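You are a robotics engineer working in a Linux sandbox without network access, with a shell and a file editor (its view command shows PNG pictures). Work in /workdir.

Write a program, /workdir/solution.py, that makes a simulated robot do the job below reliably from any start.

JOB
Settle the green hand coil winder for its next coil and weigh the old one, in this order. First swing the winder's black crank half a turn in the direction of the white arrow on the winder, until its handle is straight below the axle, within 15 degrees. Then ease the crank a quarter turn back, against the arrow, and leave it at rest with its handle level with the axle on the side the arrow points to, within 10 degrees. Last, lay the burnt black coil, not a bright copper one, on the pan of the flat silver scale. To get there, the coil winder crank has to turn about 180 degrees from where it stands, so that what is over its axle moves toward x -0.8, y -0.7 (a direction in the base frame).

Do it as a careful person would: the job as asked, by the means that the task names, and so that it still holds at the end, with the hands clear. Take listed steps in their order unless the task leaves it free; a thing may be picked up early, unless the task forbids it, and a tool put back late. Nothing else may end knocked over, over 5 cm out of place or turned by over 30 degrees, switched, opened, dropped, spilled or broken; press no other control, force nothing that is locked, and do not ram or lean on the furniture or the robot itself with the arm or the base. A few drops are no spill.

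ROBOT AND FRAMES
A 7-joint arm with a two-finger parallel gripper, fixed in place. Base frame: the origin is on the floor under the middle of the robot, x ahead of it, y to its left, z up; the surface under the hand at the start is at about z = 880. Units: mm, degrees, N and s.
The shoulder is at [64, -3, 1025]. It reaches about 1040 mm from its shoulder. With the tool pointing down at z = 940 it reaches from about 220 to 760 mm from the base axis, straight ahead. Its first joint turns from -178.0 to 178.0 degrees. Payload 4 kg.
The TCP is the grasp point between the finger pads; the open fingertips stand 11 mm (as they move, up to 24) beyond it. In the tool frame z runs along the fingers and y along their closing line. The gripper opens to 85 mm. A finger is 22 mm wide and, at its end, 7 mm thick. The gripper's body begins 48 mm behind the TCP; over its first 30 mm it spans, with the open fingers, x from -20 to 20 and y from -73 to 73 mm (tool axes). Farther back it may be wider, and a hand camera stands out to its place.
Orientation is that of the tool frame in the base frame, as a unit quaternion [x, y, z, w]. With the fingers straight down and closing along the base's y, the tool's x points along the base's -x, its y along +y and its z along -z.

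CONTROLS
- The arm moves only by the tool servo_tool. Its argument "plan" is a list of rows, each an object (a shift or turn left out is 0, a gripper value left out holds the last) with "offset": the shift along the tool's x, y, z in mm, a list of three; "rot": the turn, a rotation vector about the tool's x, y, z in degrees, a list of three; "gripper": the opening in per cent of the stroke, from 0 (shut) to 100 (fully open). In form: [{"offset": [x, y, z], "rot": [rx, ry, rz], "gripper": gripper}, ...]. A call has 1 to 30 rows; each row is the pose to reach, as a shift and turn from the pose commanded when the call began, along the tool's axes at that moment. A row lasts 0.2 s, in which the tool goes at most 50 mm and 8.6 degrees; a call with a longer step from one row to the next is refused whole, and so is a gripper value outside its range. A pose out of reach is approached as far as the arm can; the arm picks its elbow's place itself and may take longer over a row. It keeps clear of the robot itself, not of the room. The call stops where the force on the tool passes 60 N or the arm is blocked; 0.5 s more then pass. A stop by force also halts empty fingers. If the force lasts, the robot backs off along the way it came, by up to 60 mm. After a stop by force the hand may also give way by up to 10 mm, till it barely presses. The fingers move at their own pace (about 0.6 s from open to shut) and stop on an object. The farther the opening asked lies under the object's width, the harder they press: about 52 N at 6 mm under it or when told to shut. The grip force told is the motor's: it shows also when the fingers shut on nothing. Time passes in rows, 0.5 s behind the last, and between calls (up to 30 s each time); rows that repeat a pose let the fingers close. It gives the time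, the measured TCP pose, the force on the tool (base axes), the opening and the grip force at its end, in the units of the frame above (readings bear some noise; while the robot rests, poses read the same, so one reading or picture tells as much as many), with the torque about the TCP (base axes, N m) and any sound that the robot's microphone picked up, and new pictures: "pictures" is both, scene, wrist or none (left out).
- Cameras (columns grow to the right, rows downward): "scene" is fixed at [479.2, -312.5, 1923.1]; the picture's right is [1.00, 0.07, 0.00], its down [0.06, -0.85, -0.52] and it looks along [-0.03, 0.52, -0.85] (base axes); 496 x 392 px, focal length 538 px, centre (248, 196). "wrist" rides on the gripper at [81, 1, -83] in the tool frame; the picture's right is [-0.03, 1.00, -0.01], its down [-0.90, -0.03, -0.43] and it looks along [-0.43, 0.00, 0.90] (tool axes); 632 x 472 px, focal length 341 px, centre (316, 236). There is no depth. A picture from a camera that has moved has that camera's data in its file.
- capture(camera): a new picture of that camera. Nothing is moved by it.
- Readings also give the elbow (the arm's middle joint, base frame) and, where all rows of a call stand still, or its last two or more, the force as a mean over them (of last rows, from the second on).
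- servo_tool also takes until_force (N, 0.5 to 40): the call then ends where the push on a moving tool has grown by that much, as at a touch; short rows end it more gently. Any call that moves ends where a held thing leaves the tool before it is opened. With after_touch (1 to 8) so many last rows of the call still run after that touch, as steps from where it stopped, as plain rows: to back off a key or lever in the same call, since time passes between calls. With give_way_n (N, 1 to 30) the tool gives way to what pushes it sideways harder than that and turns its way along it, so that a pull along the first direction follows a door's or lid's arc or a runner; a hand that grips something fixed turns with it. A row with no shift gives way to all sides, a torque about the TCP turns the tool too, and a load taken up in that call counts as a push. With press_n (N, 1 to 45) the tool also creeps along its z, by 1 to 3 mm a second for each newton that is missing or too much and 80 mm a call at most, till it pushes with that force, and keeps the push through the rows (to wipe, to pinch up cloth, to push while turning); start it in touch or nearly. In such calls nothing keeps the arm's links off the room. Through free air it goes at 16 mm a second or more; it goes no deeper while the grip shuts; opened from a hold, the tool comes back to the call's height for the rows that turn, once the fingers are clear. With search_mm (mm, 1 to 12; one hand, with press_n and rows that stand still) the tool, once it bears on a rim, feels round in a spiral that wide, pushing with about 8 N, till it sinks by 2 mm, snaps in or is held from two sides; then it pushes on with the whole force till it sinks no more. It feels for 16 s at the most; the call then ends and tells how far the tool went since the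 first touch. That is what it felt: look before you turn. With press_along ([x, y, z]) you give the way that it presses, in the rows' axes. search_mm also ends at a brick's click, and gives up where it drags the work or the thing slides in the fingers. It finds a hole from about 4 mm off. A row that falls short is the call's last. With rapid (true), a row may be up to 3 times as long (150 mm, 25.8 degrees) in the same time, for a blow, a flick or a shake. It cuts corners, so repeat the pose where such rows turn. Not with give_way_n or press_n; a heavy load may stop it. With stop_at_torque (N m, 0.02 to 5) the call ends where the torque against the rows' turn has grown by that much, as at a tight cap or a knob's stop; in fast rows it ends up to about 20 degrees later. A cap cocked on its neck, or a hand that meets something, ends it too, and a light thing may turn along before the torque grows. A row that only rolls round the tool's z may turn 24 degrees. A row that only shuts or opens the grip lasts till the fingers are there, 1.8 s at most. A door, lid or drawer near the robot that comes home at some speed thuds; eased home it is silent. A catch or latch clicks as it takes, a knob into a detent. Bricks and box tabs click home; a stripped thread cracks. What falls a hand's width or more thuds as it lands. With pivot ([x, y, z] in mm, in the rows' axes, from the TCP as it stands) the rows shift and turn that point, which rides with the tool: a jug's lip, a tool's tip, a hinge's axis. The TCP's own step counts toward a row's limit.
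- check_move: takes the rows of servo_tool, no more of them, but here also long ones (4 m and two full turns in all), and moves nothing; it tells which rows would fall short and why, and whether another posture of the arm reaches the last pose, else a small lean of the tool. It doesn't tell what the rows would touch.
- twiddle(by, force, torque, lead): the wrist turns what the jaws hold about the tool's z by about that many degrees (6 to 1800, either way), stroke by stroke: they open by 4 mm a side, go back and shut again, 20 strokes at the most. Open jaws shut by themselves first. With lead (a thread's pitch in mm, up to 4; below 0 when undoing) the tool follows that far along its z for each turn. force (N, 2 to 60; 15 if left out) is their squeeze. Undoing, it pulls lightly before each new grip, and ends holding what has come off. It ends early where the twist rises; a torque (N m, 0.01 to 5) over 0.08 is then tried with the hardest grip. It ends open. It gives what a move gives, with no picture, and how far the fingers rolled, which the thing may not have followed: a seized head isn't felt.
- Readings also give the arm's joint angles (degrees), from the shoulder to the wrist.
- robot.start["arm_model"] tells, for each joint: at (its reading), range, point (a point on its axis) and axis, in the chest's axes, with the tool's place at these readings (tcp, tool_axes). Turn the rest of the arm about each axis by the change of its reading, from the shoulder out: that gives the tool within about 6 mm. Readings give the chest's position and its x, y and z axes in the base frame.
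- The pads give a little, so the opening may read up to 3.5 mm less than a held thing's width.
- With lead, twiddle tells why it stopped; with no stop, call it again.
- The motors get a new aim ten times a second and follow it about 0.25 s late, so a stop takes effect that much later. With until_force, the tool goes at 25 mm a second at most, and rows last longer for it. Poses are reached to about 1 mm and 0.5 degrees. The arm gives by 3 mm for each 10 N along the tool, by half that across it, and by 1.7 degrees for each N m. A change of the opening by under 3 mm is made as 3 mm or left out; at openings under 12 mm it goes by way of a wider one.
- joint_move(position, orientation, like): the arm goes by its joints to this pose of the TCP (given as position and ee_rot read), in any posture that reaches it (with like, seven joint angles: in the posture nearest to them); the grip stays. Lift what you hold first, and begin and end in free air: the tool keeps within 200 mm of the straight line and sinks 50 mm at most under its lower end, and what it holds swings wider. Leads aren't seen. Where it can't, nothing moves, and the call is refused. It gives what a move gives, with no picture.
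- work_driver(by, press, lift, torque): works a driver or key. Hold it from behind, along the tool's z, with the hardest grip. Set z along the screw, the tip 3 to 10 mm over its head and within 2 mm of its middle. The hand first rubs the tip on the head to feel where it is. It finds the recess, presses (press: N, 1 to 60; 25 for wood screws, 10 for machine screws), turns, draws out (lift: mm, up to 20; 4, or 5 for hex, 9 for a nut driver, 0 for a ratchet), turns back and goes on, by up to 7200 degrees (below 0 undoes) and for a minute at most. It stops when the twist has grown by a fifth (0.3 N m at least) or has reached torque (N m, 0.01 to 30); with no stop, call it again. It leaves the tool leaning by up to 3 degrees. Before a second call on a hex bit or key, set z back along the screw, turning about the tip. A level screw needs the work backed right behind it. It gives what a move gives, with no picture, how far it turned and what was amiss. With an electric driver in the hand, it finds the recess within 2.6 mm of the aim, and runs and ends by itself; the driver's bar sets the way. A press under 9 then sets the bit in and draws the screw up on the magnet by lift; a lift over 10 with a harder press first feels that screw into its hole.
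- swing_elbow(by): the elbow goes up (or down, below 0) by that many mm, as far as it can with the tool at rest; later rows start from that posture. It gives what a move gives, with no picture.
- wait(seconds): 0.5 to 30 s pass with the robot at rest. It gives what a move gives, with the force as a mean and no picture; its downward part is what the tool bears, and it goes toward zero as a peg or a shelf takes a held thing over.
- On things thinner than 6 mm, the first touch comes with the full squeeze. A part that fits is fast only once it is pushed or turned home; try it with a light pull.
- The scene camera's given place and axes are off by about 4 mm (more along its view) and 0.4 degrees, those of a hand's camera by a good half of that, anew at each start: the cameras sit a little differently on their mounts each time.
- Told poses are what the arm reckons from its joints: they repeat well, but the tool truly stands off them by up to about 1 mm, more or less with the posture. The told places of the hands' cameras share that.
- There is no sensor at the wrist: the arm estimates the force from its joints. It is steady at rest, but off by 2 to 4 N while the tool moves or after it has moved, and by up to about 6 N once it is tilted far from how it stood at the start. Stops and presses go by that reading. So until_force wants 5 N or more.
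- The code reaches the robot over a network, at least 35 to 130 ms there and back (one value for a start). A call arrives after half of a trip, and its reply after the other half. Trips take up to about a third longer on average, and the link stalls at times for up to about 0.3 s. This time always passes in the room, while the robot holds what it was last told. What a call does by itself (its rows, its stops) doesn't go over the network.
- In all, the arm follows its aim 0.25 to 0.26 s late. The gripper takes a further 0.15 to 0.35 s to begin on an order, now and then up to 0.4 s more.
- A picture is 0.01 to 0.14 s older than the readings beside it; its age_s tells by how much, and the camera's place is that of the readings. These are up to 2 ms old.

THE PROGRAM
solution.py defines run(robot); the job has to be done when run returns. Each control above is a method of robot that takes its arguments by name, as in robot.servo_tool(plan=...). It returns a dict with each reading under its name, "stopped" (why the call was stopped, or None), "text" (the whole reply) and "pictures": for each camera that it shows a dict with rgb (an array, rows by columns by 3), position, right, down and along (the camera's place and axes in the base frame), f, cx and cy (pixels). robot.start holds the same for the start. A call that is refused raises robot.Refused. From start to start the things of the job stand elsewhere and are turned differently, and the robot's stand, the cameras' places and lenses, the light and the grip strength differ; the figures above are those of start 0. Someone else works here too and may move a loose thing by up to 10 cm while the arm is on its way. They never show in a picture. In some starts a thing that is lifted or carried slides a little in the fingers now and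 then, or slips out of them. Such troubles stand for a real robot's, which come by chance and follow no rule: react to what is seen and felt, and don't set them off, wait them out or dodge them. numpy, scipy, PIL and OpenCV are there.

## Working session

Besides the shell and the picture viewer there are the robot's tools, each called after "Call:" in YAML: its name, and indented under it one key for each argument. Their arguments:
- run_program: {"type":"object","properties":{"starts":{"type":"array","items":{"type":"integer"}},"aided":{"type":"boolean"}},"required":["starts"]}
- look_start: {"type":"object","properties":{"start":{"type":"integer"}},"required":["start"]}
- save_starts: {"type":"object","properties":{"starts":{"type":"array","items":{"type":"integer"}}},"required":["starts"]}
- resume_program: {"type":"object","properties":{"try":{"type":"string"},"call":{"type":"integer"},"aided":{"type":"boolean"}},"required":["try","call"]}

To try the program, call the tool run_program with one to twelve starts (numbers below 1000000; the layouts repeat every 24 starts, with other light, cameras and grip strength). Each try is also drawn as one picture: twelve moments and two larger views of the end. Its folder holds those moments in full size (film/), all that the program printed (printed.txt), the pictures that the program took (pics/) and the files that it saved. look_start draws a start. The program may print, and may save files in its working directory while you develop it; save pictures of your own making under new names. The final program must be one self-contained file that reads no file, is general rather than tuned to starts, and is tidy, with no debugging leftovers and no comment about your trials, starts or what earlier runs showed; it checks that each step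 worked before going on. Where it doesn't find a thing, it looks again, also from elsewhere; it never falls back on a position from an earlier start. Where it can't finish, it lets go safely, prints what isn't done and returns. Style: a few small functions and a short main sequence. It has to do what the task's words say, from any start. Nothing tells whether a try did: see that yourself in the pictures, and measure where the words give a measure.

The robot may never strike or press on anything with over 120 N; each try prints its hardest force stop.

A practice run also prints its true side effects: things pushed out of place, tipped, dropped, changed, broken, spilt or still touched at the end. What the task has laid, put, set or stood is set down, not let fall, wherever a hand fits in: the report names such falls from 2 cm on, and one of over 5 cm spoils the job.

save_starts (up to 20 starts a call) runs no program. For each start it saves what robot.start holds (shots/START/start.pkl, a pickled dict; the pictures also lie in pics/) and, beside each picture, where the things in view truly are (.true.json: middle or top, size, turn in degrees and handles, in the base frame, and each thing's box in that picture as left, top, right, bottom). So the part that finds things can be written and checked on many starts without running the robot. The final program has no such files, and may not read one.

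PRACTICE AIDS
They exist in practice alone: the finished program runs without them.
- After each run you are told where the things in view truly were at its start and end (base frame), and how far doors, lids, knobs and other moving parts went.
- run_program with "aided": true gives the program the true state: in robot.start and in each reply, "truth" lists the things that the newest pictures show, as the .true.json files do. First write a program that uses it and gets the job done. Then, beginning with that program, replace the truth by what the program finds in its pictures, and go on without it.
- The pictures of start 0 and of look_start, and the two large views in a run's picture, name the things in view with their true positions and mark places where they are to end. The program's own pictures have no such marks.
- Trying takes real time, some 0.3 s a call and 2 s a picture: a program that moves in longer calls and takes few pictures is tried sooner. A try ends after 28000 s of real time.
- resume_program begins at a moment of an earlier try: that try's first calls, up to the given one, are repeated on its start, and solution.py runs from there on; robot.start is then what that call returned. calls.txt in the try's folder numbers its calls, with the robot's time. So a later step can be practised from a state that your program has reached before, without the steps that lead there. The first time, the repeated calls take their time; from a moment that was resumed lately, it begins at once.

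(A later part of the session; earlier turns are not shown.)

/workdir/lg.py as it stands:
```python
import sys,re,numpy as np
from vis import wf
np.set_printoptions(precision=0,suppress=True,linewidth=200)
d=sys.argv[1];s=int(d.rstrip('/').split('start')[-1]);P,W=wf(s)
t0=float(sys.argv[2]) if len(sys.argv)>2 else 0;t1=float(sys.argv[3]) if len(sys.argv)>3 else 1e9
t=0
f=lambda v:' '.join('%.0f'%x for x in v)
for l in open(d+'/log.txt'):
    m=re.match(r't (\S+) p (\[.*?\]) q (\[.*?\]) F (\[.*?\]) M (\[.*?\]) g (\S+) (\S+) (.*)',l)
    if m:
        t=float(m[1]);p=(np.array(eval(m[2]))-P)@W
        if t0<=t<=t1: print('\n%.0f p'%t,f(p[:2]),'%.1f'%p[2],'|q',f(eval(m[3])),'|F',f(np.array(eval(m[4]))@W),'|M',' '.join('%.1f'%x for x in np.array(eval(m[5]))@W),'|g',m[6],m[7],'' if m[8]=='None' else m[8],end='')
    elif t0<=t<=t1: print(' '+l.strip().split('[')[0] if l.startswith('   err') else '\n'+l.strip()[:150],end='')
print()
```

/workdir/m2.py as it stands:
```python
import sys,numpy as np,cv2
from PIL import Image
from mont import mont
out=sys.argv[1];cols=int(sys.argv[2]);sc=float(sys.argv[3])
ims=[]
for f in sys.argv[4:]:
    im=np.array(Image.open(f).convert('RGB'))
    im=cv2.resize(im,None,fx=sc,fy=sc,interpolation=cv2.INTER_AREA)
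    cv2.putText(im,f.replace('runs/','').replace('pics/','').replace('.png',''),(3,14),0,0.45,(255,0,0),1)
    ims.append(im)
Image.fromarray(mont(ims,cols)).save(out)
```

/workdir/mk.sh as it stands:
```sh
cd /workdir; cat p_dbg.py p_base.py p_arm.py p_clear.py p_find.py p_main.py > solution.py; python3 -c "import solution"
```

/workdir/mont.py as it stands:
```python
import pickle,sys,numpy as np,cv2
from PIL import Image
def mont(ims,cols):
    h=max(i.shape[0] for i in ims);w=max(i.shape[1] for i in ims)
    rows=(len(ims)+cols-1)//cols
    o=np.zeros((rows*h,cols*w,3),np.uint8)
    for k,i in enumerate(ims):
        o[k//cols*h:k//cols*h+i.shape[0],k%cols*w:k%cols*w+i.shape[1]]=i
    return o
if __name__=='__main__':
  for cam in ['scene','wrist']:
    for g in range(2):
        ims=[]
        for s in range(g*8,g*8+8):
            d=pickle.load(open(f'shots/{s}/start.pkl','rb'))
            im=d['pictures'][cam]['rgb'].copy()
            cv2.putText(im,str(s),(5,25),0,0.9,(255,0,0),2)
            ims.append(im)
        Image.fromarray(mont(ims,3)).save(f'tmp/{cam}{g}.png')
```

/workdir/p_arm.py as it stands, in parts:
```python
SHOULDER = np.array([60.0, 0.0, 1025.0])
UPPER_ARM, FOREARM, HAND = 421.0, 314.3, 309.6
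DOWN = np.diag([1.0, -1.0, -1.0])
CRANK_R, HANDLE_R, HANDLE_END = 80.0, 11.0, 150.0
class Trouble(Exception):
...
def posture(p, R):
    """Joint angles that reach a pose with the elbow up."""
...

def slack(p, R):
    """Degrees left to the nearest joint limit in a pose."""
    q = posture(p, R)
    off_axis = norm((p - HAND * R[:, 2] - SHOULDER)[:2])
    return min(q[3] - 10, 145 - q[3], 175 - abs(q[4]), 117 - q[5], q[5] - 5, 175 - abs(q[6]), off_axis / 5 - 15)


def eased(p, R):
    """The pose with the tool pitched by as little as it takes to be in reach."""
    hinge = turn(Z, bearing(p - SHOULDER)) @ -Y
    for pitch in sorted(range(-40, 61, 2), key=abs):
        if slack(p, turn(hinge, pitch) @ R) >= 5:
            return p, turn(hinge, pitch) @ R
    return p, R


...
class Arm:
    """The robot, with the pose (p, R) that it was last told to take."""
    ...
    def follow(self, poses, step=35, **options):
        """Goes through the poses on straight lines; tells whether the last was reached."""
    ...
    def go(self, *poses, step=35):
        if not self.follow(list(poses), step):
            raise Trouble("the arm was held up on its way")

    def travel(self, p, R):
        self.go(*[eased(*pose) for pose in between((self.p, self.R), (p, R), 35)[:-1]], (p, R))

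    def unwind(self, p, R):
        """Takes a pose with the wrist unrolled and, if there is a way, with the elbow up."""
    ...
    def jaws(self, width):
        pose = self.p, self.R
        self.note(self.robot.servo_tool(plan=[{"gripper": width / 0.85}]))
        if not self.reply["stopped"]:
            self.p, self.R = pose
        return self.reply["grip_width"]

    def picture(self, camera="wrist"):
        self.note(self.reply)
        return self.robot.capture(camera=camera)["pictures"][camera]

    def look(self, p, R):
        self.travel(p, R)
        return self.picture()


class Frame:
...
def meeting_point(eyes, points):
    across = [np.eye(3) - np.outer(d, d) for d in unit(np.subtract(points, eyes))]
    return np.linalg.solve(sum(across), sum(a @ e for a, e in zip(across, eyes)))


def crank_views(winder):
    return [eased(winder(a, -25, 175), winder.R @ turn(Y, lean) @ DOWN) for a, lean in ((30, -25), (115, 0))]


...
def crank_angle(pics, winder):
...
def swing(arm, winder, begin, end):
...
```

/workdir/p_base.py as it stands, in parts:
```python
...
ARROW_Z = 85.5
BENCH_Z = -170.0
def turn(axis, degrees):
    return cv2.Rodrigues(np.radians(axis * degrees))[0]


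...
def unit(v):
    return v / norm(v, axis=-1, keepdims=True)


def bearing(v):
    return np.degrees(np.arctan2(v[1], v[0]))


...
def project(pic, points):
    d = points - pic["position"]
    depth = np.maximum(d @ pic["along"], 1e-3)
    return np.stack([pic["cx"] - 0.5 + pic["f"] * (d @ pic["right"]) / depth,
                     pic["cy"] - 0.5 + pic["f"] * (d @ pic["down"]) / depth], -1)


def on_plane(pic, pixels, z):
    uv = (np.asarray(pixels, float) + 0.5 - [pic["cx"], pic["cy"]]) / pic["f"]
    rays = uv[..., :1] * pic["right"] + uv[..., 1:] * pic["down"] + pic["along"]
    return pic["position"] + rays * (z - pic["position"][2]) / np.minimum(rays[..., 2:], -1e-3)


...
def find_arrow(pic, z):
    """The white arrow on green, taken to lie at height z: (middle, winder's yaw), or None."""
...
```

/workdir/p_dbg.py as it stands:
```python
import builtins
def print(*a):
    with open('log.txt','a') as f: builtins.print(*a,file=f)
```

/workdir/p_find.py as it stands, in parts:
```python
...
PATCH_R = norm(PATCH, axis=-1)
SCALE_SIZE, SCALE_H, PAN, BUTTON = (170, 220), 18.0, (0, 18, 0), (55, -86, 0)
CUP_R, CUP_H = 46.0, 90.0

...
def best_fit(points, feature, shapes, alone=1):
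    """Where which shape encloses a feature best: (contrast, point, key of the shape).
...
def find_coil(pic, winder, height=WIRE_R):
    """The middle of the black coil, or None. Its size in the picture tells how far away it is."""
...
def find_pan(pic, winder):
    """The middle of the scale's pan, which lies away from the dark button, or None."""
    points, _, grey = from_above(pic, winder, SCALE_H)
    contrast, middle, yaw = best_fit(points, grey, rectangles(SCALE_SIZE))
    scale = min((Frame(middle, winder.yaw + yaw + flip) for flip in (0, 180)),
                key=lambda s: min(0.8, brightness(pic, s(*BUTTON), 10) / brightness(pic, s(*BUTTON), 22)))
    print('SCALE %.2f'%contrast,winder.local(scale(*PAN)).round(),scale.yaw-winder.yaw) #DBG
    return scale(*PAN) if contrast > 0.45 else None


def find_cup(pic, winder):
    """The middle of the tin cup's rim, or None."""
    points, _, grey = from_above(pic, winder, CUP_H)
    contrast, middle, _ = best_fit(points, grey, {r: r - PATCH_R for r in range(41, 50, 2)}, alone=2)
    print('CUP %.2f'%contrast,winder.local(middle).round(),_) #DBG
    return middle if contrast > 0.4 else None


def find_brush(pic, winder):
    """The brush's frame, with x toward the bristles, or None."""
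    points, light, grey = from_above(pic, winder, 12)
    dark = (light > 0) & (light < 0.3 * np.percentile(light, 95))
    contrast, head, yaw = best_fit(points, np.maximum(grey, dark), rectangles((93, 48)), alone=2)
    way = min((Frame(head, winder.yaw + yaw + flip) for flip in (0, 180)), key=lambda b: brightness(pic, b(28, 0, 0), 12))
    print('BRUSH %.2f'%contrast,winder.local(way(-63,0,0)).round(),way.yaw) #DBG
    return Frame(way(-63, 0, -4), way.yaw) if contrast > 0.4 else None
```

```bash
cd /workdir && python3 - <<'EOF'
s=open('p_find.py').read()
s=s.replace("best_fit(points, grey, {r: r - PATCH_R for r in range(41, 50, 2)}, alone=2)","best_fit(points, ndimage.grey_opening(grey, 9), {CUP_R: CUP_R - PATCH_R}, alone=2)")
s=s.replace("CUP_R, CUP_H = 46.0","CUP_R, CUP_H = 45.0").replace("return middle if contrast > 0.4","return middle if contrast > 0.3").replace("contrast > 0.45","contrast > 0.55")
s=s.replace("way.yaw) if contrast > 0.4","way.yaw) if contrast > 0.55")
open('p_find.py','w').write(s)
s=open('p_arm.py').read()
a=s.index('def slack');b=s.index('def eased')
s=s[:a]+'''def links(q):
    """Points along the upper arm and the forearm at these joint angles."""
    out = turn(Z, q[0])
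    elbow = SHOULDER + UPPER_ARM * out @ turn(Y, q[1]) @ Z
    wrist = elbow + FOREARM * out @ turn(Y, q[1] + q[3]) @ Z
    parts = np.arange(9)[:, None] / 8
    return np.vstack([SHOULDER + parts * (elbow - SHOULDER), elbow + parts * (wrist - elbow)])


def slack(p, R):
    """About how many degrees a pose is from a joint's limit, a singular posture or the robot's own mast."""
    q = posture(p, R)
    arm = links(q)
    off_axis = norm((arm[-1] - SHOULDER)[:2])
    off_mast = norm(arm - np.clip(arm, *MAST_HEAD), axis=1).min()
    return min(q[3] - 10, 145 - q[3], 175 - abs(q[4]), 117 - q[5], q[5] - 5, 175 - abs(q[6]),
               off_axis / 5 - 15, off_mast / 3 - 16)


'''+s[b:]
s=s.replace("DOWN = np","MAST_HEAD = np.array([(-130, 100, 1490), (60, 270, 1600)])\nDOWN = np")
s=s.replace("eased(winder(a, -25, 175), winder.R @ turn(Y, lean) @ DOWN) for a, lean in ((30, -25), (115, 0))]","eased(winder(a, b, 175), winder.R @ turn(Y, lean) @ DOWN) for a, b, lean in ((40, 25, -14), (115, -25, 0))]")
open('p_arm.py','w').write(s)
EOF
cat > p_clear.py <<'EOF'


COIL_R, WIRE_R = 55.5, 5.5
BOXES = np.array([
    [(-200, -60, -170), (70, 300, -154)],    # base plate
    [(-40, -45, -170), (40, 42, 86)],        # head
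    [(40, -92, -12), (152, 12, 12)],         # crank, set level
    [(-198, -12, -12), (-40, 12, 12)],       # axle
    [(-180, 220, -170), (-45, 260, -55)],    # reel's post and pin
    [(-125, 0, -30), (-115, 240, 50)],       # wire
    [(-1500, 497, -170), (1500, 600, 900)],  # wall
    [(-470, 385, 225), (200, 500, 900)],     # shelf and hooks
    [(600, -20, -170), (1200, 500, 900)],    # oven
], float)
DRUMS = np.array([(-120, 0, 0, 40, 67), (-120, 240, -70, 45, 59)], float)
HAND_BALLS = np.array([(0, 0, -70, 36), (0, 0, -105, 43), (0, 0, -140, 46), (0, 0, -190, 42), (0, 0, -250, 42),
                       (86, 0, -92, 30), (55, 0, -120, 22), (-46, 0, -112, 22)]
                      + [(x, side * y, z, r) for side in (1, -1) for x, y, z, r in
                         [(0, 14, 12, 10), (0, 19, -10, 13), (0, 32, -38, 20), (0, 43, -70, 22), (55, 32, -148, 28)]], float)
TRAVEL_Z = 180.0


def clearance(winder, p, R, posts=()):
    """The gap between the arm in a pose and the fixtures, or posts given as (top, radius)."""
    at = np.vstack([p + HAND_BALLS[:, :3] @ R.T, links(posture(p, R))])
    local = winder.local(at)[:, None]
    d = local - DRUMS[:, :3]
    gaps = [*norm(local - np.clip(local, BOXES[:, 0], BOXES[:, 1]), axis=-1).T,
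            *np.hypot((abs(d[..., 0]) - DRUMS[:, 3]).clip(0), (norm(d[..., 1:], axis=-1) - DRUMS[:, 4]).clip(0)).T,
            *(np.hypot((at - top)[:, 2].clip(0), (norm((at - top)[:, :2], axis=1) - r).clip(0)) for top, r in posts)]
    return (gaps - np.r_[HAND_BALLS[:, 3], [50] * 9, np.linspace(50, 42, 9)]).min()


def room(winder, poses, posts=()):
    return min(min(clearance(winder, *pose, posts), 4 * slack(*pose)) for pose in poses)


def view_of(arm, winder, spot, height=480):
    """A pose from which the hand's camera looks down on a spot, as steeply as it can."""
    def view(slant):
        R = turn(Z, bearing(spot - SHOULDER)) @ DOWN @ turn(Y, slant)
        return spot + R[:, 2] * height / R[2, 2] - R @ turn(Y, 19) @ arm.eye, R @ turn(Y, 19)

    return max(map(view, sorted(range(-30, 65, 5), key=abs)), key=lambda pose: min(40, room(winder, [pose])))


def way_down(winder, p, R):
    """Poses that lead from the travelling height, in front of the shelf, down to a pose on the bench."""
    a, b, _ = winder.local(p)
    out = (p - SHOULDER) * [1, 1, 0]
    top = winder(a, b, TRAVEL_Z) - unit(out) * max(0, b - 250, norm(out) - 720)
    return [eased(top, R), eased(p + 180 * Z - unit(out) * max(0, norm(out) - 850), R), eased(p + 50 * Z, R), (p, R)]


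def best_way(winder, ends, posts=()):
    """Of (pose, awkwardness) pairs, the way down to the handiest pose that leaves the arm room."""
    def merit(poses, awkwardness):
        return min(25, room(winder, poses, posts)) - awkwardness

    likely = sorted(ends, key=lambda end: -merit(end[:1], end[1]))[:40]
    way, _ = max(((way_down(winder, *pose), cost) for pose, cost in likely), key=lambda way: merit(*way))
    print('WAY room',[round(room(winder,[w],posts)) for w in way],'tilt %.0f'%np.degrees(np.arccos(-way[-1][1][2,2])),'yaw %.0f'%((bearing(way[-1][1][:,1])+270-bearing(way[-1][0]-SHOULDER))%360-180)) #DBG
    return way if room(winder, way, posts) > 3 else None


def coil_grips(coil):
    """Poses with the jaws astride the coil's wall and the hand tilted along it, with their awkwardness."""
    for yaw in range(-120, 121, 10):
        for tilt in range(0, 61, 6):
            R = turn(Z, bearing(coil - SHOULDER) + yaw) @ DOWN @ turn(Y, tilt)
            for side in (1, -1):
                yield (coil - R @ [-min(8, tilt / 4), side * COIL_R, 19], R), abs(tilt - 15) / 6 + abs(yaw) / 30
EOF
cat > p_main.py <<'EOF'


def locate_winder(arm):
    for pic in arm.robot.start["pictures"].values():
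        found = find_arrow(pic, 1135)
        if found:
            break
    else:
        raise Trouble("no winder")
    winder = Frame(found[0] - ARROW_Z * Z, found[1])
    arm.unwind(*crank_views(winder)[0])
    pics = [arm.look(*view) for view in crank_views(winder)]
    arrows = [find_arrow(pic, 1135) for pic in pics]
    winder = Frame(meeting_point([p['position'] for p in pics], [a[0] for a in arrows]) - ARROW_Z * Z, bearing(sum(turn(Z, a[1]) @ X for a in arrows)))
    print('WINDER',winder.origin.round(1).tolist(),winder.yaw) #DBG
    return winder, crank_angle(pics, winder)


def set_crank(arm, winder, angle, goal):
    for _ in range(4):
        swing(arm, winder, angle, goal)
        angle = crank_angle([arm.look(*view) for view in crank_views(winder)[::-1]], winder)
        if abs(angle - goal) < 6:
            return angle
    raise Trouble("the crank doesn't come to rest where it should")


def search(arm, winder, find, spots):
    """Looks over one spot after the other till a thing shows, then again from above the thing."""
    for spot in spots:
        for _ in range(3):
            pic = arm.look(*view_of(arm, winder, spot))
            place = find(pic, winder)
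            if place is None:
                break
            if norm(place - spot) < 70:
                return place, pic
            spot = place
    raise Trouble("a thing is nowhere to be seen")


def touch_down(arm, p, R):
    """Lowers the hand through a pose till it meets something; gives how far above the pose that was."""
    arm.follow([(p + 22 * Z, R)])
    arm.follow([(p - 15 * Z, R)], step=2, until_force=6)
    print('TOUCH %.1f'%(arm.p[2]-p[2])) #DBG
    return arm.p[2] - p[2]


def holding(arm):
    return 4 < arm.reply["grip_width"] < 20


def pick_up(arm, winder, coil, posts):
    way = best_way(winder, list(coil_grips(coil)), posts)
    if way is None:
        raise Trouble("the coil is out of reach")
    arm.travel(*way[0])
    arm.jaws(32)
    arm.go(*way[1:-1])
    seen = find_coil(arm.picture(), winder)
    if seen is not None and norm((seen - coil)[:2]) < 12:
        p, R = way[-1]
        if touch_down(arm, p + seen - coil, R) < 9:
            arm.follow([(arm.p + 2 * Z, R)])
            arm.jaws(0)
    arm.go(*way[-2::-1], step=20)
    return holding(arm)


def lay_down(arm, winder, pan, hold):
    p, R = hold
    turns = [turn(Z, bearing(pan - SHOULDER) - bearing(R[:, 0]) + yaw) for yaw in range(-120, 121, 10)]
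    way = best_way(winder, [((pan + WIRE_R * Z + T @ p, T @ R), abs(i - 12) / 3) for i, T in enumerate(turns)])
    arm.travel(*way[0])
    arm.go(*way[1:-1], step=20)
    pic = arm.picture()
    p, R = way[-1]
    coil = find_coil(pic, winder, SCALE_H + WIRE_R + 50)
    find_pan(pic, winder)
    if holding(arm):
        touch_down(arm, p + (0 if coil is None else (pan - coil) * [1, 1, 0]), R)
        arm.jaws(30)
    arm.go(*way[-2::-1], step=25)


def run(robot):
    arm = Arm(robot)
    winder, angle = locate_winder(arm)
    for goal in (180, 90):
        angle = set_crank(arm, winder, angle, goal)
    spots = [winder(a, b, BENCH_Z) for a, b in ((-300, 320), (-350, 30), (0, 200), (360, 90), (330, 350))]
    pan, _ = search(arm, winder, find_pan, spots[3:] + spots[:3])
    coil = spots[0]
    for _ in range(6):
        arm.jaws(85)
        coil, pic = search(arm, winder, find_coil, [coil] + spots)
        coil = on_plane(pic, project(pic, coil), np.clip(coil[2], *(winder.origin[2] + BENCH_Z + WIRE_R + np.array([0, SCALE_H]))))
        if norm((coil - pan)[:2]) < 8:
            print('DONE', coil - pan)
            return
        cup = find_cup(pic, winder)
        posts = [] if cup is None else [(cup, CUP_R)]
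        way = best_way(winder, list(coil_grips(coil)), posts)
        if pick_up(arm, winder, coil, posts):
            pan, _ = search(arm, winder, find_pan, [pan] + spots[3:] + spots[:3])
            if holding(arm):
                lay_down(arm, winder, pan, (way[-1][0] - coil, way[-1][1]))
                coil = pan
EOF
sh mk.sh
```

```text
(no output)
```

Call:
run_program:
  starts: [15,0,11,18]

```text
start 15: the program crashed; ended at 18 s after 6 calls; force stops 0; side effects: none; picture: runs/011_start15/film.png
truly, at the start (base frame, mm): coil winder crank middle [142.0, 412.0, 1055.0], turned to 0.0 degrees (shut 0.0, open 360.0); burnt black coil middle [272.0, 758.0, 884.0], turned 76.0 degrees; wire scale pan top [505.0, 62.0, 897.0], turned -45.0 degrees; wire scale middle [492.0, 49.0, 888.0], turned -45.0 degrees
truly, at the end (base frame, mm): coil winder crank middle [142.0, 412.0, 1055.0], turned to 0.0 degrees (shut 0.0, open 360.0); burnt black coil middle [272.0, 758.0, 884.0], turned 76.0 degrees; wire scale pan top [505.0, 62.0, 897.0], turned -45.0 degrees; turn counter hand middle [178.0, 312.0, 1092.0], turned to 0.0 degrees (shut 0.0, open 360.0); winder wire reel middle [300.0, 594.0, 979.0], turned to 0.0 degrees (shut 0.0, open 360.0); wire scale middle [492.0, 49.0, 888.0], turned -45.0 degrees
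truly, parts that move: coil winder crank turns from 0 (shut) to 360 (open) degrees: 0 at the start, 0 to 0 on the way, 0 at the end; winder wire reel turns from 0 (shut) to 360 (open) degrees: 0 at the start, 0 to 0 on the way, 0 at the end; turn counter hand turns from 0 (shut) to 360 (open) degrees: 0 at the start, 0 to 0 on the way, 0 at the end
Traceback (most recent call last):
  File "solution.py", line 544, in run
    winder, angle = locate_winder(arm)
                    ~~~~~~~~~~~~~^^^^^
  File "solution.py", line 469, in locate_winder
    winder = Frame(meeting_point([p['position'] for p in pics], [a[0] for a in arrows]) - ARROW_Z * Z, bearing(sum(turn(Z, a[1]) @ X for a in arrows)))
                                                                 ~^^^
TypeError: 'NoneType' object is not subscriptable

start 0: the program crashed; ended at 118 s after 65 calls; force stops 0; side effects: burnt coil doesn't lie flat; picture: runs/011_start0/film.png
truly, at the start (base frame, mm): coil winder crank middle [271.0, 377.0, 1056.0], turned to 0.0 degrees (shut 0.0, open 360.0); burnt black coil middle [541.0, 696.0, 885.0], turned 120.0 degrees; wire scale pan top [699.0, 72.0, 897.0], turned -67.0 degrees; turn counter hand middle [303.0, 275.0, 1093.0], turned to 0.0 degrees (shut 0.0, open 360.0); winder wire reel middle [436.0, 552.0, 980.0], turned to 0.0 degrees (shut 0.0, open 360.0)
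truly, at the end (base frame, mm): coil winder crank middle [266.0, 373.0, 1050.0], turned to 89.2 degrees (shut 0.0, open 360.0); burnt black coil middle [473.0, 279.0, 904.0], turned 159.0 degrees; wire scale pan top [699.0, 72.0, 897.0], turned -67.0 degrees; winder wire reel middle [436.0, 552.0, 980.0], turned to 89.2 degrees (shut 0.0, open 360.0)
truly, parts that move: coil winder crank turns from 0 (shut) to 360 (open) degrees: 0 at the start, 0 to 179 on the way, 89.2 at the end; turn counter hand turns from 0 (shut) to 360 (open) degrees: 0 at the start, 0 to 0 on the way, 0 at the end; winder wire reel turns from 0 (shut) to 360 (open) degrees: 0 at the start, 0 to 179 on the way, 89.2 at the end; wire scale tare button slides from 0 (shut) to 2 (open) mm: -0 at the start, -0 to -0 on the way, -0 at the end
Traceback (most recent call last):
  File "solution.py", line 561, in run
    pan, _ = search(arm, winder, find_pan, [pan] + spots[3:] + spots[:3])
             ~~~~~~^^^^^^^^^^^^^^^^^^^^^^^^^^^^^^^^^^^^^^^^^^^^^^^^^^^^^^
  File "solution.py", line 487, in search
    pic = arm.look(*view_of(arm, winder, spot))
  File "solution.py", line 220, in look
    self.travel(p, R)
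    ~~~~~~~~~~~^^^^^^
  File "solution.py", line 194, in travel
    self.go(*[eased(*pose) for pose in between((self.p, self.R), (p, R), 35)[:-1]], (p, R))
    ~~~~~~~^^^^^^^^^^^^^^^^^^^^^^^^^^^^^^^^^^^^^^^^^^^^^^^^^^^^^^^^^^^^^^^^^^^^^^^^^^^^^^^^
  File "solution.py", line 191, in go
    raise Trouble("the arm was held up on its way")
<run_path>.Trouble: the arm was held up on its way

start 11: the program crashed; ended at 168 s after 88 calls; force stops 0; side effects: none; picture: runs/011_start11/film.png
truly, at the start (base frame, mm): coil winder crank middle [546.0, 3.0, 1053.0], turned to 0.0 degrees (shut 0.0, open 360.0); burnt black coil middle [594.0, 169.0, 882.0], turned -102.0 degrees; wire scale pan top [575.0, -412.0, 894.0], turned -100.0 degrees; wire scale tare button middle [463.0, -447.0, 895.0], slid to -0.0 (shut 0.0, open 2.0)
truly, at the end (base frame, mm): coil winder crank middle [540.0, 4.0, 1046.0], turned to 90.4 degrees (shut 0.0, open 360.0); burnt black coil middle [671.0, 205.0, 882.0], turned -89.0 degrees; wire scale pan top [575.0, -412.0, 894.0], turned -100.0 degrees; varnish brush middle [545.0, 289.0, 885.0], turned -177.0 degrees; tin varnish cup middle [732.0, 434.0, 921.0], turned 64.0 degrees; left side bench drawer middle [605.0, 227.0, 754.0], slid to 0.0 (shut 0.0, open 415.0); winder wire reel middle [787.0, 13.0, 976.0], turned to 90.4 degrees (shut 0.0, open 360.0)
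truly, parts that move: coil winder crank turns from 0 (shut) to 360 (open) degrees: 0 at the start, -0.7 to 179.8 on the way, 90.4 at the end; wire scale tare button slides from 0 (shut) to 2 (open) mm: -0 at the start, -0 to -0 on the way, -0 at the end; winder wire reel turns from 0 (shut) to 360 (open) degrees: 0 at the start, -0.7 to 179.8 on the way, 90.4 at the end; turn counter hand turns from 0 (shut) to 360 (open) degrees: 0 at the start, 0 to 1.8 on the way, 0.9 at the end; left side bench drawer slides from 0 (shut) to 415 (open) mm: 0 at the start, 0 to 0 on the way, 0 at the end
Traceback (most recent call last):
  File "solution.py", line 560, in run
    if pick_up(arm, winder, coil, posts):
       ~~~~~~~^^^^^^^^^^^^^^^^^^^^^^^^^^
  File "solution.py", line 522, in pick_up
    arm.go(*way[-2::-1], step=20)
    ~~~~~~^^^^^^^^^^^^^^^^^^^^^^^
  File "solution.py", line 191, in go
    raise Trouble("the arm was held up on its way")
<run_path>.Trouble: the arm was held up on its way

start 18: the program ran to its end; ended at 142 s after 78 calls; force stops 0; side effects: none; picture: runs/011_start18/film.png
truly, at the start (base frame, mm): coil winder crank middle [330.0, 258.0, 1065.0], turned to 0.0 degrees (shut 0.0, open 360.0); burnt black coil middle [726.0, 375.0, 894.0], turned -113.0 degrees; wire scale pan top [313.0, -151.0, 907.0], turned -115.0 degrees; turn counter hand middle [276.0, 167.0, 1102.0], turned to 0.0 degrees (shut 0.0, open 360.0); winder wire reel middle [571.0, 252.0, 989.0], turned to 0.0 degrees (shut 0.0, open 360.0); wire scale middle [297.0, -144.0, 898.0], turned -115.0 degrees
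truly, at the end (base frame, mm): coil winder crank middle [324.0, 259.0, 1059.0], turned to 90.0 degrees (shut 0.0, open 360.0); burnt black coil middle [317.0, -148.0, 912.0], turned 134.0 degrees; wire scale pan top [313.0, -151.0, 907.0], turned -115.0 degrees; wire scale middle [297.0, -144.0, 898.0], turned -115.0 degrees; wire scale tare button middle [196.0, -158.0, 908.0], slid to -0.0 (shut 0.0, open 2.0)
truly, parts that move: coil winder crank turns from 0 (shut) to 360 (open) degrees: 0 at the start, 0 to 177.8 on the way, 90 at the end; turn counter hand turns from 0 (shut) to 360 (open) degrees: 0 at the start, 0 to 0 on the way, 0 at the end; winder wire reel turns from 0 (shut) to 360 (open) degrees: 0 at the start, 0 to 177.8 on the way, 90 at the end; wire scale tare button slides from 0 (shut) to 2 (open) mm: -0 at the start, -0 to -0 on the way, -0 at the end
```

```bash
cd /workdir && sed -i "s/print(' '+l.strip().split('\[')\[0\] if/print(' '+l.strip().split('[')[0]+''.join(re.findall(r'\\\\(row [^)]*\\\\)[^)]*\\\\)?',l))[:110] if/" lg.py; python3 lg.py runs/011_start0 86; python3 lg.py runs/011_start11 88;  python3 lg.py runs/011_start18 100; python3 m2.py tmp/a.png 3 0.8 runs/011_start15/pics/00[1-9]*wrist.png runs/011_start0/film/{10,11}* runs/011_start11/film/11*  $(ls runs/011_start0/pics/*wrist.png | tail -1)
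```

```text
88 p 334 49 208.1 |q 1 22 -16 43 8 97 -4 |F 2 -1 -0 |M 0.2 0.1 0.2 |g 85.1 0.0 
93 p -237 182 198.0 |q 52 29 -35 44 23 77 -10 |F -0 -2 1 |M 0.1 0.1 0.1 |g 85.1 0.1  err 2.1 0.2 
93 p -237 182 198.0 |q 52 29 -35 44 23 77 -10 |F -0 -2 1 |M 0.1 0.1 0.1 |g 85.1 0.1 
COIL 0.80 [-158.  422. -164.] 55.0
95 p -121 275 198.2 |q 48 38 -29 26 24 84 -6 |F -0 -2 1 |M 0.1 0.1 0.1 |g 85.1 0.1  err 1.7 0.0 
95 p -121 275 198.2 |q 48 38 -29 26 24 84 -6 |F -0 -2 1 |M 0.1 0.1 0.1 |g 85.1 0.1 
COIL 0.80 [-158.  420. -164.] 55.0
CUP 0.57 [-448.  314.  -80.] 45.0
WAY room [95, 26, 37, 21] tilt 42 yaw -24
WAY room [95, 26, 37, 21] tilt 42 yaw -24
97 p -163 254 183.6 |q 58 30 -21 48 38 71 -41 |F 2 -3 1 |M 0.0 0.3 0.2 |g 85.1 0.0  err 1.7 0.2 
100 p -164 255 182.0 |q 59 30 -21 48 38 70 -41 |F 1 -2 1 |M -0.0 0.3 0.3 |g 31.7 0.0 
103 p -216 416 -92.1 |q 62 62 -13 36 42 50 -47 |F 1 -3 1 |M 0.2 0.2 0.3 |g 31.7 0.0  err 1.6 0.1 
103 p -216 416 -92.1 |q 62 62 -13 36 42 50 -47 |F 1 -3 1 |M 0.2 0.2 0.3 |g 31.7 0.0 
COIL 0.60 [-158.  418. -164.] 56.0
104 p -215 415 -116.4 |q 62 62 -12 40 42 46 -50 |F 1 -3 2 |M 0.2 0.4 0.3 |g 31.7 0.1  err 3.0 0.3 
109 p -215 414 -144.4 |q 62 63 -12 43 45 44 -54 |F 1 -4 2 |M 0.2 0.2 0.3 |g 31.7 0.6 stopped in row 18: the force on the tool changed by as much as was asked; the commanded pose now lies on the row's line, as far along as the tool got err 11.9 0.3 
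TOUCH -3.1
110 p -215 414 -143.2 |q 62 63 -12 42 45 44 -53 |F 1 -3 0 |M 0.3 0.2 0.3 |g 31.7 0.0  err 1.1 0.3 
111 p -214 414 -143.3 |q 62 63 -12 42 44 44 -53 |F 1 -3 0 |M 0.3 0.3 0.3 |g 13.1 51.6 
116 p -163 256 181.8 |q 59 31 -20 47 37 71 -40 |F 1 -2 -1 |M 0.1 0.3 0.3 |g 13.1 51.5  err 1.6 0.4 
118 p 95 158 202.3 |q 30 15 -18 61 18 74 -26 |F 2 -2 1 |M 0.1 0.3 0.4 |g 0.0 41.8 stopped in row 9: the held thing left the tool; the commanded pose is now the measured one err 293.7 17.3 

91 p 129 -54 -57.9 |q -80 36 -22 113 -67 61 37 |F -1 3 1 |M -0.0 0.2 -0.2 |g 21.7 4.1 
94 p 129 -79 -1.3 |q -56 26 -9 83 -29 83 -34 |F -3 -2 -3 |M -0.1 0.0 0.0 |g 21.7 3.4  err 1.8 0.4 
95 p 130 -78 -1.3 |q -56 26 -9 83 -29 83 -34 |F 0 1 -2 |M -0.1 0.3 0.1 |g 45.5 0.0 
98 p 130 -77 138.5 |q -30 21 -2 55 0 104 -64 |F 0 2 -1 |M -0.1 0.1 -0.1 |g 45.5 0.0  err 1.1 0.4 
99 p 130 -77 138.5 |q -30 21 -2 55 0 104 -64 |F 0 1 -1 |M -0.1 0.0 -0.1 |g 85.0 0.1 
100 p 118 -23 172.8 |q -26 27 -1 39 1 110 -68 |F -1 1 -2 |M -0.2 -0.1 -0.1 |g 85.0 0.0  err 1.3 0.2 
100 p 118 -23 172.8 |q -26 27 -1 39 1 110 -68 |F -1 1 -2 |M -0.2 -0.1 -0.1 |g 85.0 0.0 
101 p 43 27 175.1 |q -6 32 2 32 14 112 -79 |F 1 2 -2 |M -0.2 0.1 -0.1 |g 85.0 0.1  err 1.1 0.2 
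101 p 43 27 175.1 |q -6 32 2 32 14 112 -79 |F 1 2 -2 |M -0.2 0.1 -0.1 |g 85.0 0.1 
HANDLE [148.4 -79.2   0.4] ang 89.7 [array([0.62, 0.41, 0.35]), array([0.6 , 0.1 , 0.41])]
104 p 309 29 198.6 |q -42 35 -10 26 8 96 -2 |F -1 1 -1 |M -0.1 -0.1 -0.2 |g 85.0 0.0  err 1.2 0.2 
104 p 309 29 198.6 |q -42 35 -10 26 8 96 -2 |F -1 1 -1 |M -0.1 -0.1 -0.2 |g 85.0 0.0 
SCALE 0.86 [ 313.   52. -152.] -9.0
106 p 309 29 198.5 |q -42 35 -10 26 8 96 -2 |F -0 2 -1 |M -0.2 -0.0 -0.2 |g 85.0 0.1 
110 p -262 175 192.6 |q 5 33 -23 37 17 78 -6 |F -0 1 -1 |M -0.1 0.0 -0.1 |g 85.0 0.2  err 0.5 0.1 
110 p -262 175 192.6 |q 5 33 -23 37 17 78 -6 |F -0 1 -1 |M -0.1 0.0 -0.1 |g 85.0 0.2 
COIL 0.79 [-272.   42. -164.] 55.0
113 p -254 -9 203.3 |q 2 18 -28 52 12 93 -7 |F -0 1 -1 |M -0.0 -0.0 -0.1 |g 85.0 0.1  err 1.4 0.2 
113 p -254 -9 203.3 |q 2 18 -28 52 12 93 -7 |F -0 1 -1 |M -0.0 -0.0 -0.1 |g 85.0 0.1 
COIL 0.81 [-270.   42. -164.] 54.5
CUP 0.15 [-370.   -8.  -80.] 45.0
WAY room [45, 90, 58, 67] tilt 12 yaw -6
WAY room [45, 90, 58, 67] tilt 12 yaw -6
115 p -320 22 178.8 |q 17 34 -25 28 19 107 -11 |F -1 2 -1 |M -0.4 -0.1 -0.1 |g 85.0 0.0  err 1.1 0.4 
117 p -320 21 179.2 |q 17 34 -25 28 19 107 -11 |F -0 1 -1 |M -0.2 -0.1 -0.1 |g 31.5 0.1 
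120 p -319 21 -95.8 |q 8 34 -25 83 20 56 -21 |F -1 1 -0 |M -0.2 -0.1 -0.2 |g 31.5 0.1  err 0.6 0.1 
120 p -319 21 -95.8 |q 8 34 -25 83 20 56 -21 |F -1 1 -0 |M -0.2 -0.1 -0.2 |g 31.5 0.1 
COIL 0.65 [-272.   42. -164.] 54.0
121 p -319 20 -129.1 |q 8 36 -25 86 22 51 -23 |F -0 1 -1 |M -0.3 -0.0 -0.0 |g 31.5 0.0  err 0.3 0.3 
124 p -319 20 -144.2 |q 9 37 -24 88 22 48 -23 |F -0 0 -2 |M -0.2 -0.1 0.1 |g 31.5 0.0 stopped in row 12: the force on the tool changed by as much as was asked; the commanded pose now lies on the row's line, as far along as the tool got err 21.7 0.1 
TOUCH 6.7
125 p -319 20 -142.9 |q 9 36 -24 88 22 48 -24 |F -1 2 -0 |M -0.2 -0.1 0.0 |g 31.5 0.0  err 0.8 0.4 
126 p -318 20 -142.6 |q 9 37 -24 87 22 49 -24 |F -1 1 -1 |M -0.2 -0.1 -0.1 |g 0.0 16.0 
130 p -319 22 178.4 |q 17 34 -24 28 18 108 -11 |F 0 1 -0 |M -0.1 -0.0 -0.1 |g 0.0 16.2  err 1.4 0.4 
132 p -319 22 178.9 |q 17 34 -24 28 18 108 -11 |F 1 1 -1 |M -0.0 -0.0 -0.1 |g 85.0 0.1 
133 p -254 -6 207.6 |q 2 19 -30 50 13 94 -8 |F -1 2 -1 |M -0.2 -0.1 -0.2 |g 85.0 0.1  err 0.8 0.4 
133 p -254 -6 207.6 |q 2 19 -30 50 13 94 -8 |F -1 2 -1 |M -0.2 -0.1 -0.2 |g 85.0 0.1 
COIL 0.83 [-306.  114. -164.] 54.5
135 p -290 66 198.6 |q 12 34 -26 28 19 102 -6 |F -0 0 -1 |M 0.1 -0.1 -0.0 |g 85.0 0.1  err 0.6 0.2 
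135 p -290 66 198.6 |q 12 34 -26 28 19 102 -6 |F -0 0 -1 |M 0.1 -0.1 -0.0 |g 85.0 0.1 
COIL 0.82 [-306.  114. -164.] 54.5
CUP 0.22 [-184.    8.  -80.] 45.0
WAY room [55, 131, 114, 112] tilt 12 yaw -5
WAY room [55, 131, 114, 112] tilt 12 yaw -5
137 p -355 92 179.7 |q 19 39 -25 22 21 98 -10 |F -1 1 -0 |M -0.3 -0.1 -0.2 |g 85.0 0.2  err 0.9 0.2 
139 p -355 92 179.4 |q 18 39 -25 22 21 98 -10 |F -1 1 -0 |M -0.3 -0.1 -0.2 |g 32.5 0.0 
141 p -355 93 -95.3 |q 12 44 -24 64 21 64 -18 |F 0 1 0 |M -0.1 0.1 -0.2 |g 32.5 0.0  err 1.2 0.2 
141 p -355 93 -95.3 |q 12 44 -24 64 21 64 -18 |F 0 1 0 |M -0.1 0.1 -0.2 |g 32.5 0.0 
COIL 0.68 [-308.  114. -164.] 54.0
142 p -355 91 -130.3 |q 12 45 -24 68 22 59 -19 |F -0 2 -0 |M -0.4 0.0 -0.1 |g 32.5 0.1  err 1.5 0.2 
145 p -355 91 -141.5 |q 12 46 -23 69 22 57 -19 |F 0 1 -0 |M -0.2 -0.0 0.0 |g 32.5 0.0 stopped in row 10: the force on the tool changed by as much as was asked; the commanded pose now lies on the row's line, as far along as the tool got err 24.4 0.4 
TOUCH 9.4
149 p -357 94 178.6 |q 20 40 -22 19 19 100 -9 |F -1 2 -1 |M -0.3 0.0 -0.1 |g 32.5 0.1  err 2.8 0.6 
151 p -357 93 179.4 |q 20 40 -22 20 19 100 -9 |F -0 2 -1 |M -0.3 0.1 -0.1 |g 85.0 0.1 
153 p -292 67 206.9 |q 14 35 -22 22 17 105 -4 |F 1 2 -0 |M -0.2 0.1 0.0 |g 85.0 0.1  err 2.9 0.4 
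153 p -292 67 206.9 |q 14 35 -22 22 17 105 -4 |F 1 2 -0 |M -0.2 0.1 0.0 |g 85.0 0.1 
COIL 0.81 [-306.  114. -164.] 54.5
CUP 0.21 [-186.   10.  -80.] 45.0
WAY room [55, 131, 114, 112] tilt 12 yaw -5
WAY room [55, 131, 114, 112] tilt 12 yaw -5
155 p -356 93 179.3 |q 19 39 -21 22 18 98 -9 |F -0 0 -2 |M -0.1 -0.1 -0.1 |g 85.0 0.0  err 0.9 0.3 
158 p -356 92 181.1 |q 19 39 -21 22 18 99 -9 |F -2 2 -0 |M -0.3 -0.3 -0.2 |g 32.5 0.1 
160 p -355 92 -94.3 |q 13 44 -23 64 19 64 -17 |F 1 1 -1 |M -0.3 0.1 -0.1 |g 32.5 0.1  err 2.0 0.4 
160 p -355 92 -94.3 |q 13 44 -23 64 19 64 -17 |F 1 1 -1 |M -0.3 0.1 -0.1 |g 32.5 0.1 
COIL 0.69 [-308.  114. -164.] 54.0
162 p -355 91 -129.8 |q 13 46 -23 67 21 60 -18 |F -1 1 -0 |M -0.2 -0.0 -0.2 |g 32.5 0.1  err 0.8 0.5 
164 p -355 91 -144.3 |q 13 46 -23 68 22 58 -19 |F 0 1 1 |M -0.3 -0.1 -0.1 |g 32.5 0.0 stopped in row 11: the force on the tool changed by as much as was asked; the commanded pose now lies on the row's line, as far along as the tool got err 21.7 0.5 
TOUCH 6.7
165 p -355 92 -141.6 |q 13 46 -23 69 22 57 -19 |F 1 2 -0 |M -0.4 -0.0 -0.1 |g 32.5 0.1  err 0.7 0.3 
166 p -355 91 -141.8 |q 13 46 -23 69 22 57 -19 |F 0 1 -0 |M -0.4 -0.1 -0.1 |g 13.6 19.9 
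168 p -355 92 -78.7 |q 13 43 -24 62 20 66 -17 |F -0 2 -1 |M -0.2 0.1 -0.1 |g 0.0 15.9 stopped in row 5: the held thing left the tool; the commanded pose is now the measured one err 257.8 9.8 

102 p -239 270 179.2 |q 46 26 23 50 -11 70 1 |F -1 -2 0 |M 0.4 -0.0 -0.1 |g 85.2 0.1  err 1.3 0.3 
103 p -239 270 178.6 |q 46 26 23 50 -11 70 1 |F 0 -2 -0 |M 0.4 0.1 -0.0 |g 31.6 0.0 
106 p -302 345 -95.6 |q 44 44 18 69 -17 34 6 |F -2 1 -2 |M 0.2 -0.1 -0.1 |g 31.6 0.1  err 1.1 0.3 
106 p -302 345 -95.6 |q 44 44 18 69 -17 34 6 |F -2 1 -2 |M 0.2 -0.1 -0.1 |g 31.6 0.1 
COIL 0.62 [-262.  386. -164.] 54.5
107 p -301 347 -128.2 |q 43 46 18 71 -20 29 9 |F 0 0 -2 |M 0.2 0.3 -0.0 |g 31.6 0.0  err 0.8 0.2 
110 p -301 347 -145.4 |q 43 47 17 72 -20 26 9 |F 0 -0 -0 |M 0.3 0.1 -0.1 |g 31.6 0.4 stopped in row 13: the force on the tool changed by as much as was asked; the commanded pose now lies on the row's line, as far along as the tool got err 19.3 0.3 
TOUCH 4.3
111 p -302 347 -143.3 |q 43 47 17 72 -20 27 9 |F -0 -1 -1 |M 0.4 0.1 -0.2 |g 31.6 0.1  err 0.4 0.3 
112 p -301 347 -143.2 |q 43 47 17 72 -20 28 9 |F -0 -1 -1 |M 0.4 0.0 -0.1 |g 10.8 56.9 
117 p -240 269 177.8 |q 47 26 24 49 -12 71 2 |F 1 -2 -4 |M 0.6 0.4 -0.1 |g 10.8 56.3  err 0.9 0.5 
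121 p 305 19 225.2 |q 42 -19 40 74 21 108 -25 |F -1 -1 -3 |M 0.3 -0.1 -0.1 |g 10.4 56.5  err 1.5 0.1 
121 p 305 19 225.2 |q 42 -19 40 74 21 108 -25 |F -1 -1 -3 |M 0.3 -0.1 -0.1 |g 10.4 56.5 
SCALE 0.70 [ 312.   35. -152.] -18.0
WAY room [67, 81, 54, 37] tilt 36 yaw -65
124 p 302 85 178.1 |q 29 -0 23 83 37 100 -91 |F -2 3 -4 |M -0.1 -0.4 -0.2 |g 10.4 56.7  err 0.7 0.2 
128 p 303 85 -79.0 |q 28 11 26 122 38 58 -117 |F 1 -0 -2 |M 0.2 -0.0 0.2 |g 10.4 56.5  err 1.2 0.3 
128 p 303 85 -79.0 |q 28 11 26 122 38 58 -117 |F 1 -0 -2 |M 0.2 -0.0 0.2 |g 10.4 56.5 
COIL 0.52 [320.  36. -96.] 53.0
SCALE 0.48 [ 312.   33. -152.] -18.0
130 p 293 87 -105.7 |q 29 15 26 123 38 54 -121 |F 1 -1 -2 |M 0.2 0.1 0.3 |g 10.4 57.1  err 1.0 0.3 
133 p 293 87 -125.0 |q 28 17 26 125 38 50 -122 |F 0 -0 -2 |M 0.3 -0.2 0.2 |g 10.4 57.0 stopped in row 13: the force on the tool changed by as much as was asked; the commanded pose now lies on the row's line, as far along as the tool got err 18.3 0.3 
TOUCH 3.2
134 p 293 87 -125.0 |q 28 17 26 125 38 50 -122 |F 0 -0 -3 |M 0.2 -0.2 0.2 |g 30.4 0.0 
138 p 302 85 178.2 |q 29 -1 23 83 37 100 -91 |F -1 -0 -2 |M 0.1 -0.2 0.2 |g 30.4 0.0  err 0.6 0.2 
139 p 302 84 178.6 |q 29 -1 23 83 37 100 -92 |F -1 -0 -2 |M 0.1 -0.2 0.2 |g 85.2 0.0 
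142 p 306 19 223.8 |q 42 -19 41 74 21 107 -24 |F 0 -1 -1 |M 0.3 0.1 0.1 |g 85.2 0.1  err 0.3 0.3 
142 p 306 19 223.8 |q 42 -19 41 74 21 107 -24 |F 0 -1 -1 |M 0.3 0.1 0.1 |g 85.2 0.1 
COIL 0.83 [ 306.   38. -164.] 56.5
DONE [ 4.16582366  4.70863534 -3.78653215]
```

View /workdir/tmp/a.png

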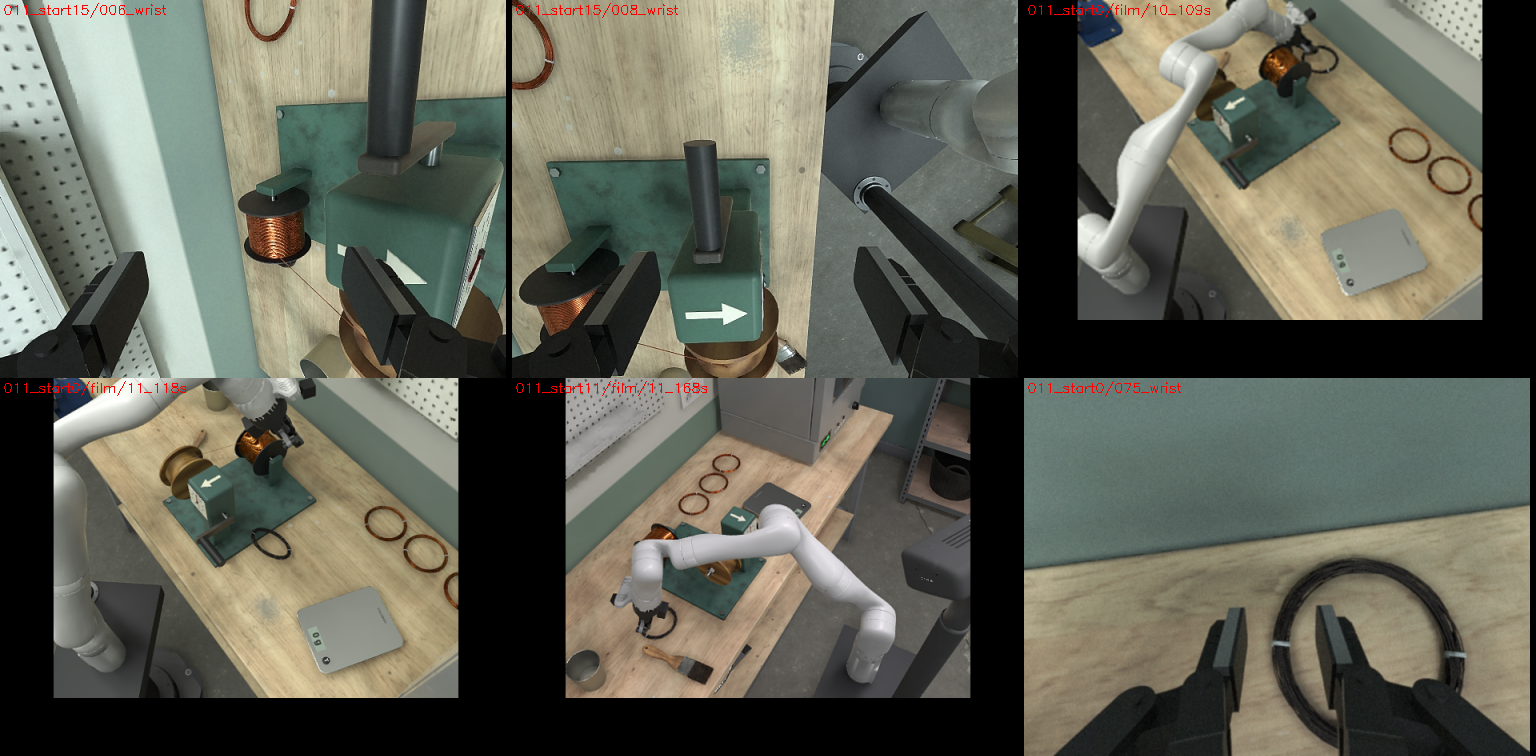

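```bash
cd /workdir && python3 m2.py tmp/a.png 3 0.8 $(ls runs/011_start18/pics/*wrist.png | tail -3); grep WINDER runs/011_start{0,11}/log.txt; tail -14 runs/011_start0/calls.txt | tr '\n' ';'; sed -n 50,72p runs/011_start11/calls.txt | tr '\n' ';'; grep -ho "g 2[01][0-9.]* [0-9.]*" runs/010_start*/log.txt | awk 'NR%12==1{printf "%s ",$3}'
```

```text
runs/011_start0/log.txt:WINDER [334.7, 299.9, 1052.0] -48.45701698510304
runs/011_start11/log.txt:WINDER [542.2, -96.9, 1045.1] -92.91562529522847
52 92.7 s servo_tool;53 92.8 s capture;54 94.8 s servo_tool;55 94.9 s capture;56 97.3 s servo_tool;57 99.7 s servo_tool;58 103.2 s servo_tool;59 103.3 s capture;60 104.5 s servo_tool;61 108.7 s servo_tool;62 109.5 s servo_tool;63 110.9 s servo_tool;64 115.8 s servo_tool;65 118.1 s servo_tool;50 104.1 s capture;51 105.5 s servo_tool;52 110.3 s servo_tool;53 110.4 s capture;54 112.6 s servo_tool;55 112.7 s capture;56 115.4 s servo_tool;57 117.1 s servo_tool;58 119.6 s servo_tool;59 119.7 s capture;60 120.9 s servo_tool;61 123.9 s servo_tool;62 124.7 s servo_tool;63 126.1 s servo_tool;64 130.3 s servo_tool;65 131.9 s servo_tool;66 133.1 s servo_tool;67 133.3 s capture;68 134.9 s servo_tool;69 135.1 s capture;70 137.1 s servo_tool;71 138.6 s servo_tool;72 141.1 s servo_tool;20.5 18.3 24.0 20.1 20.1 16.8 20.4 13.8 24.5 19.4 17.9 
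```

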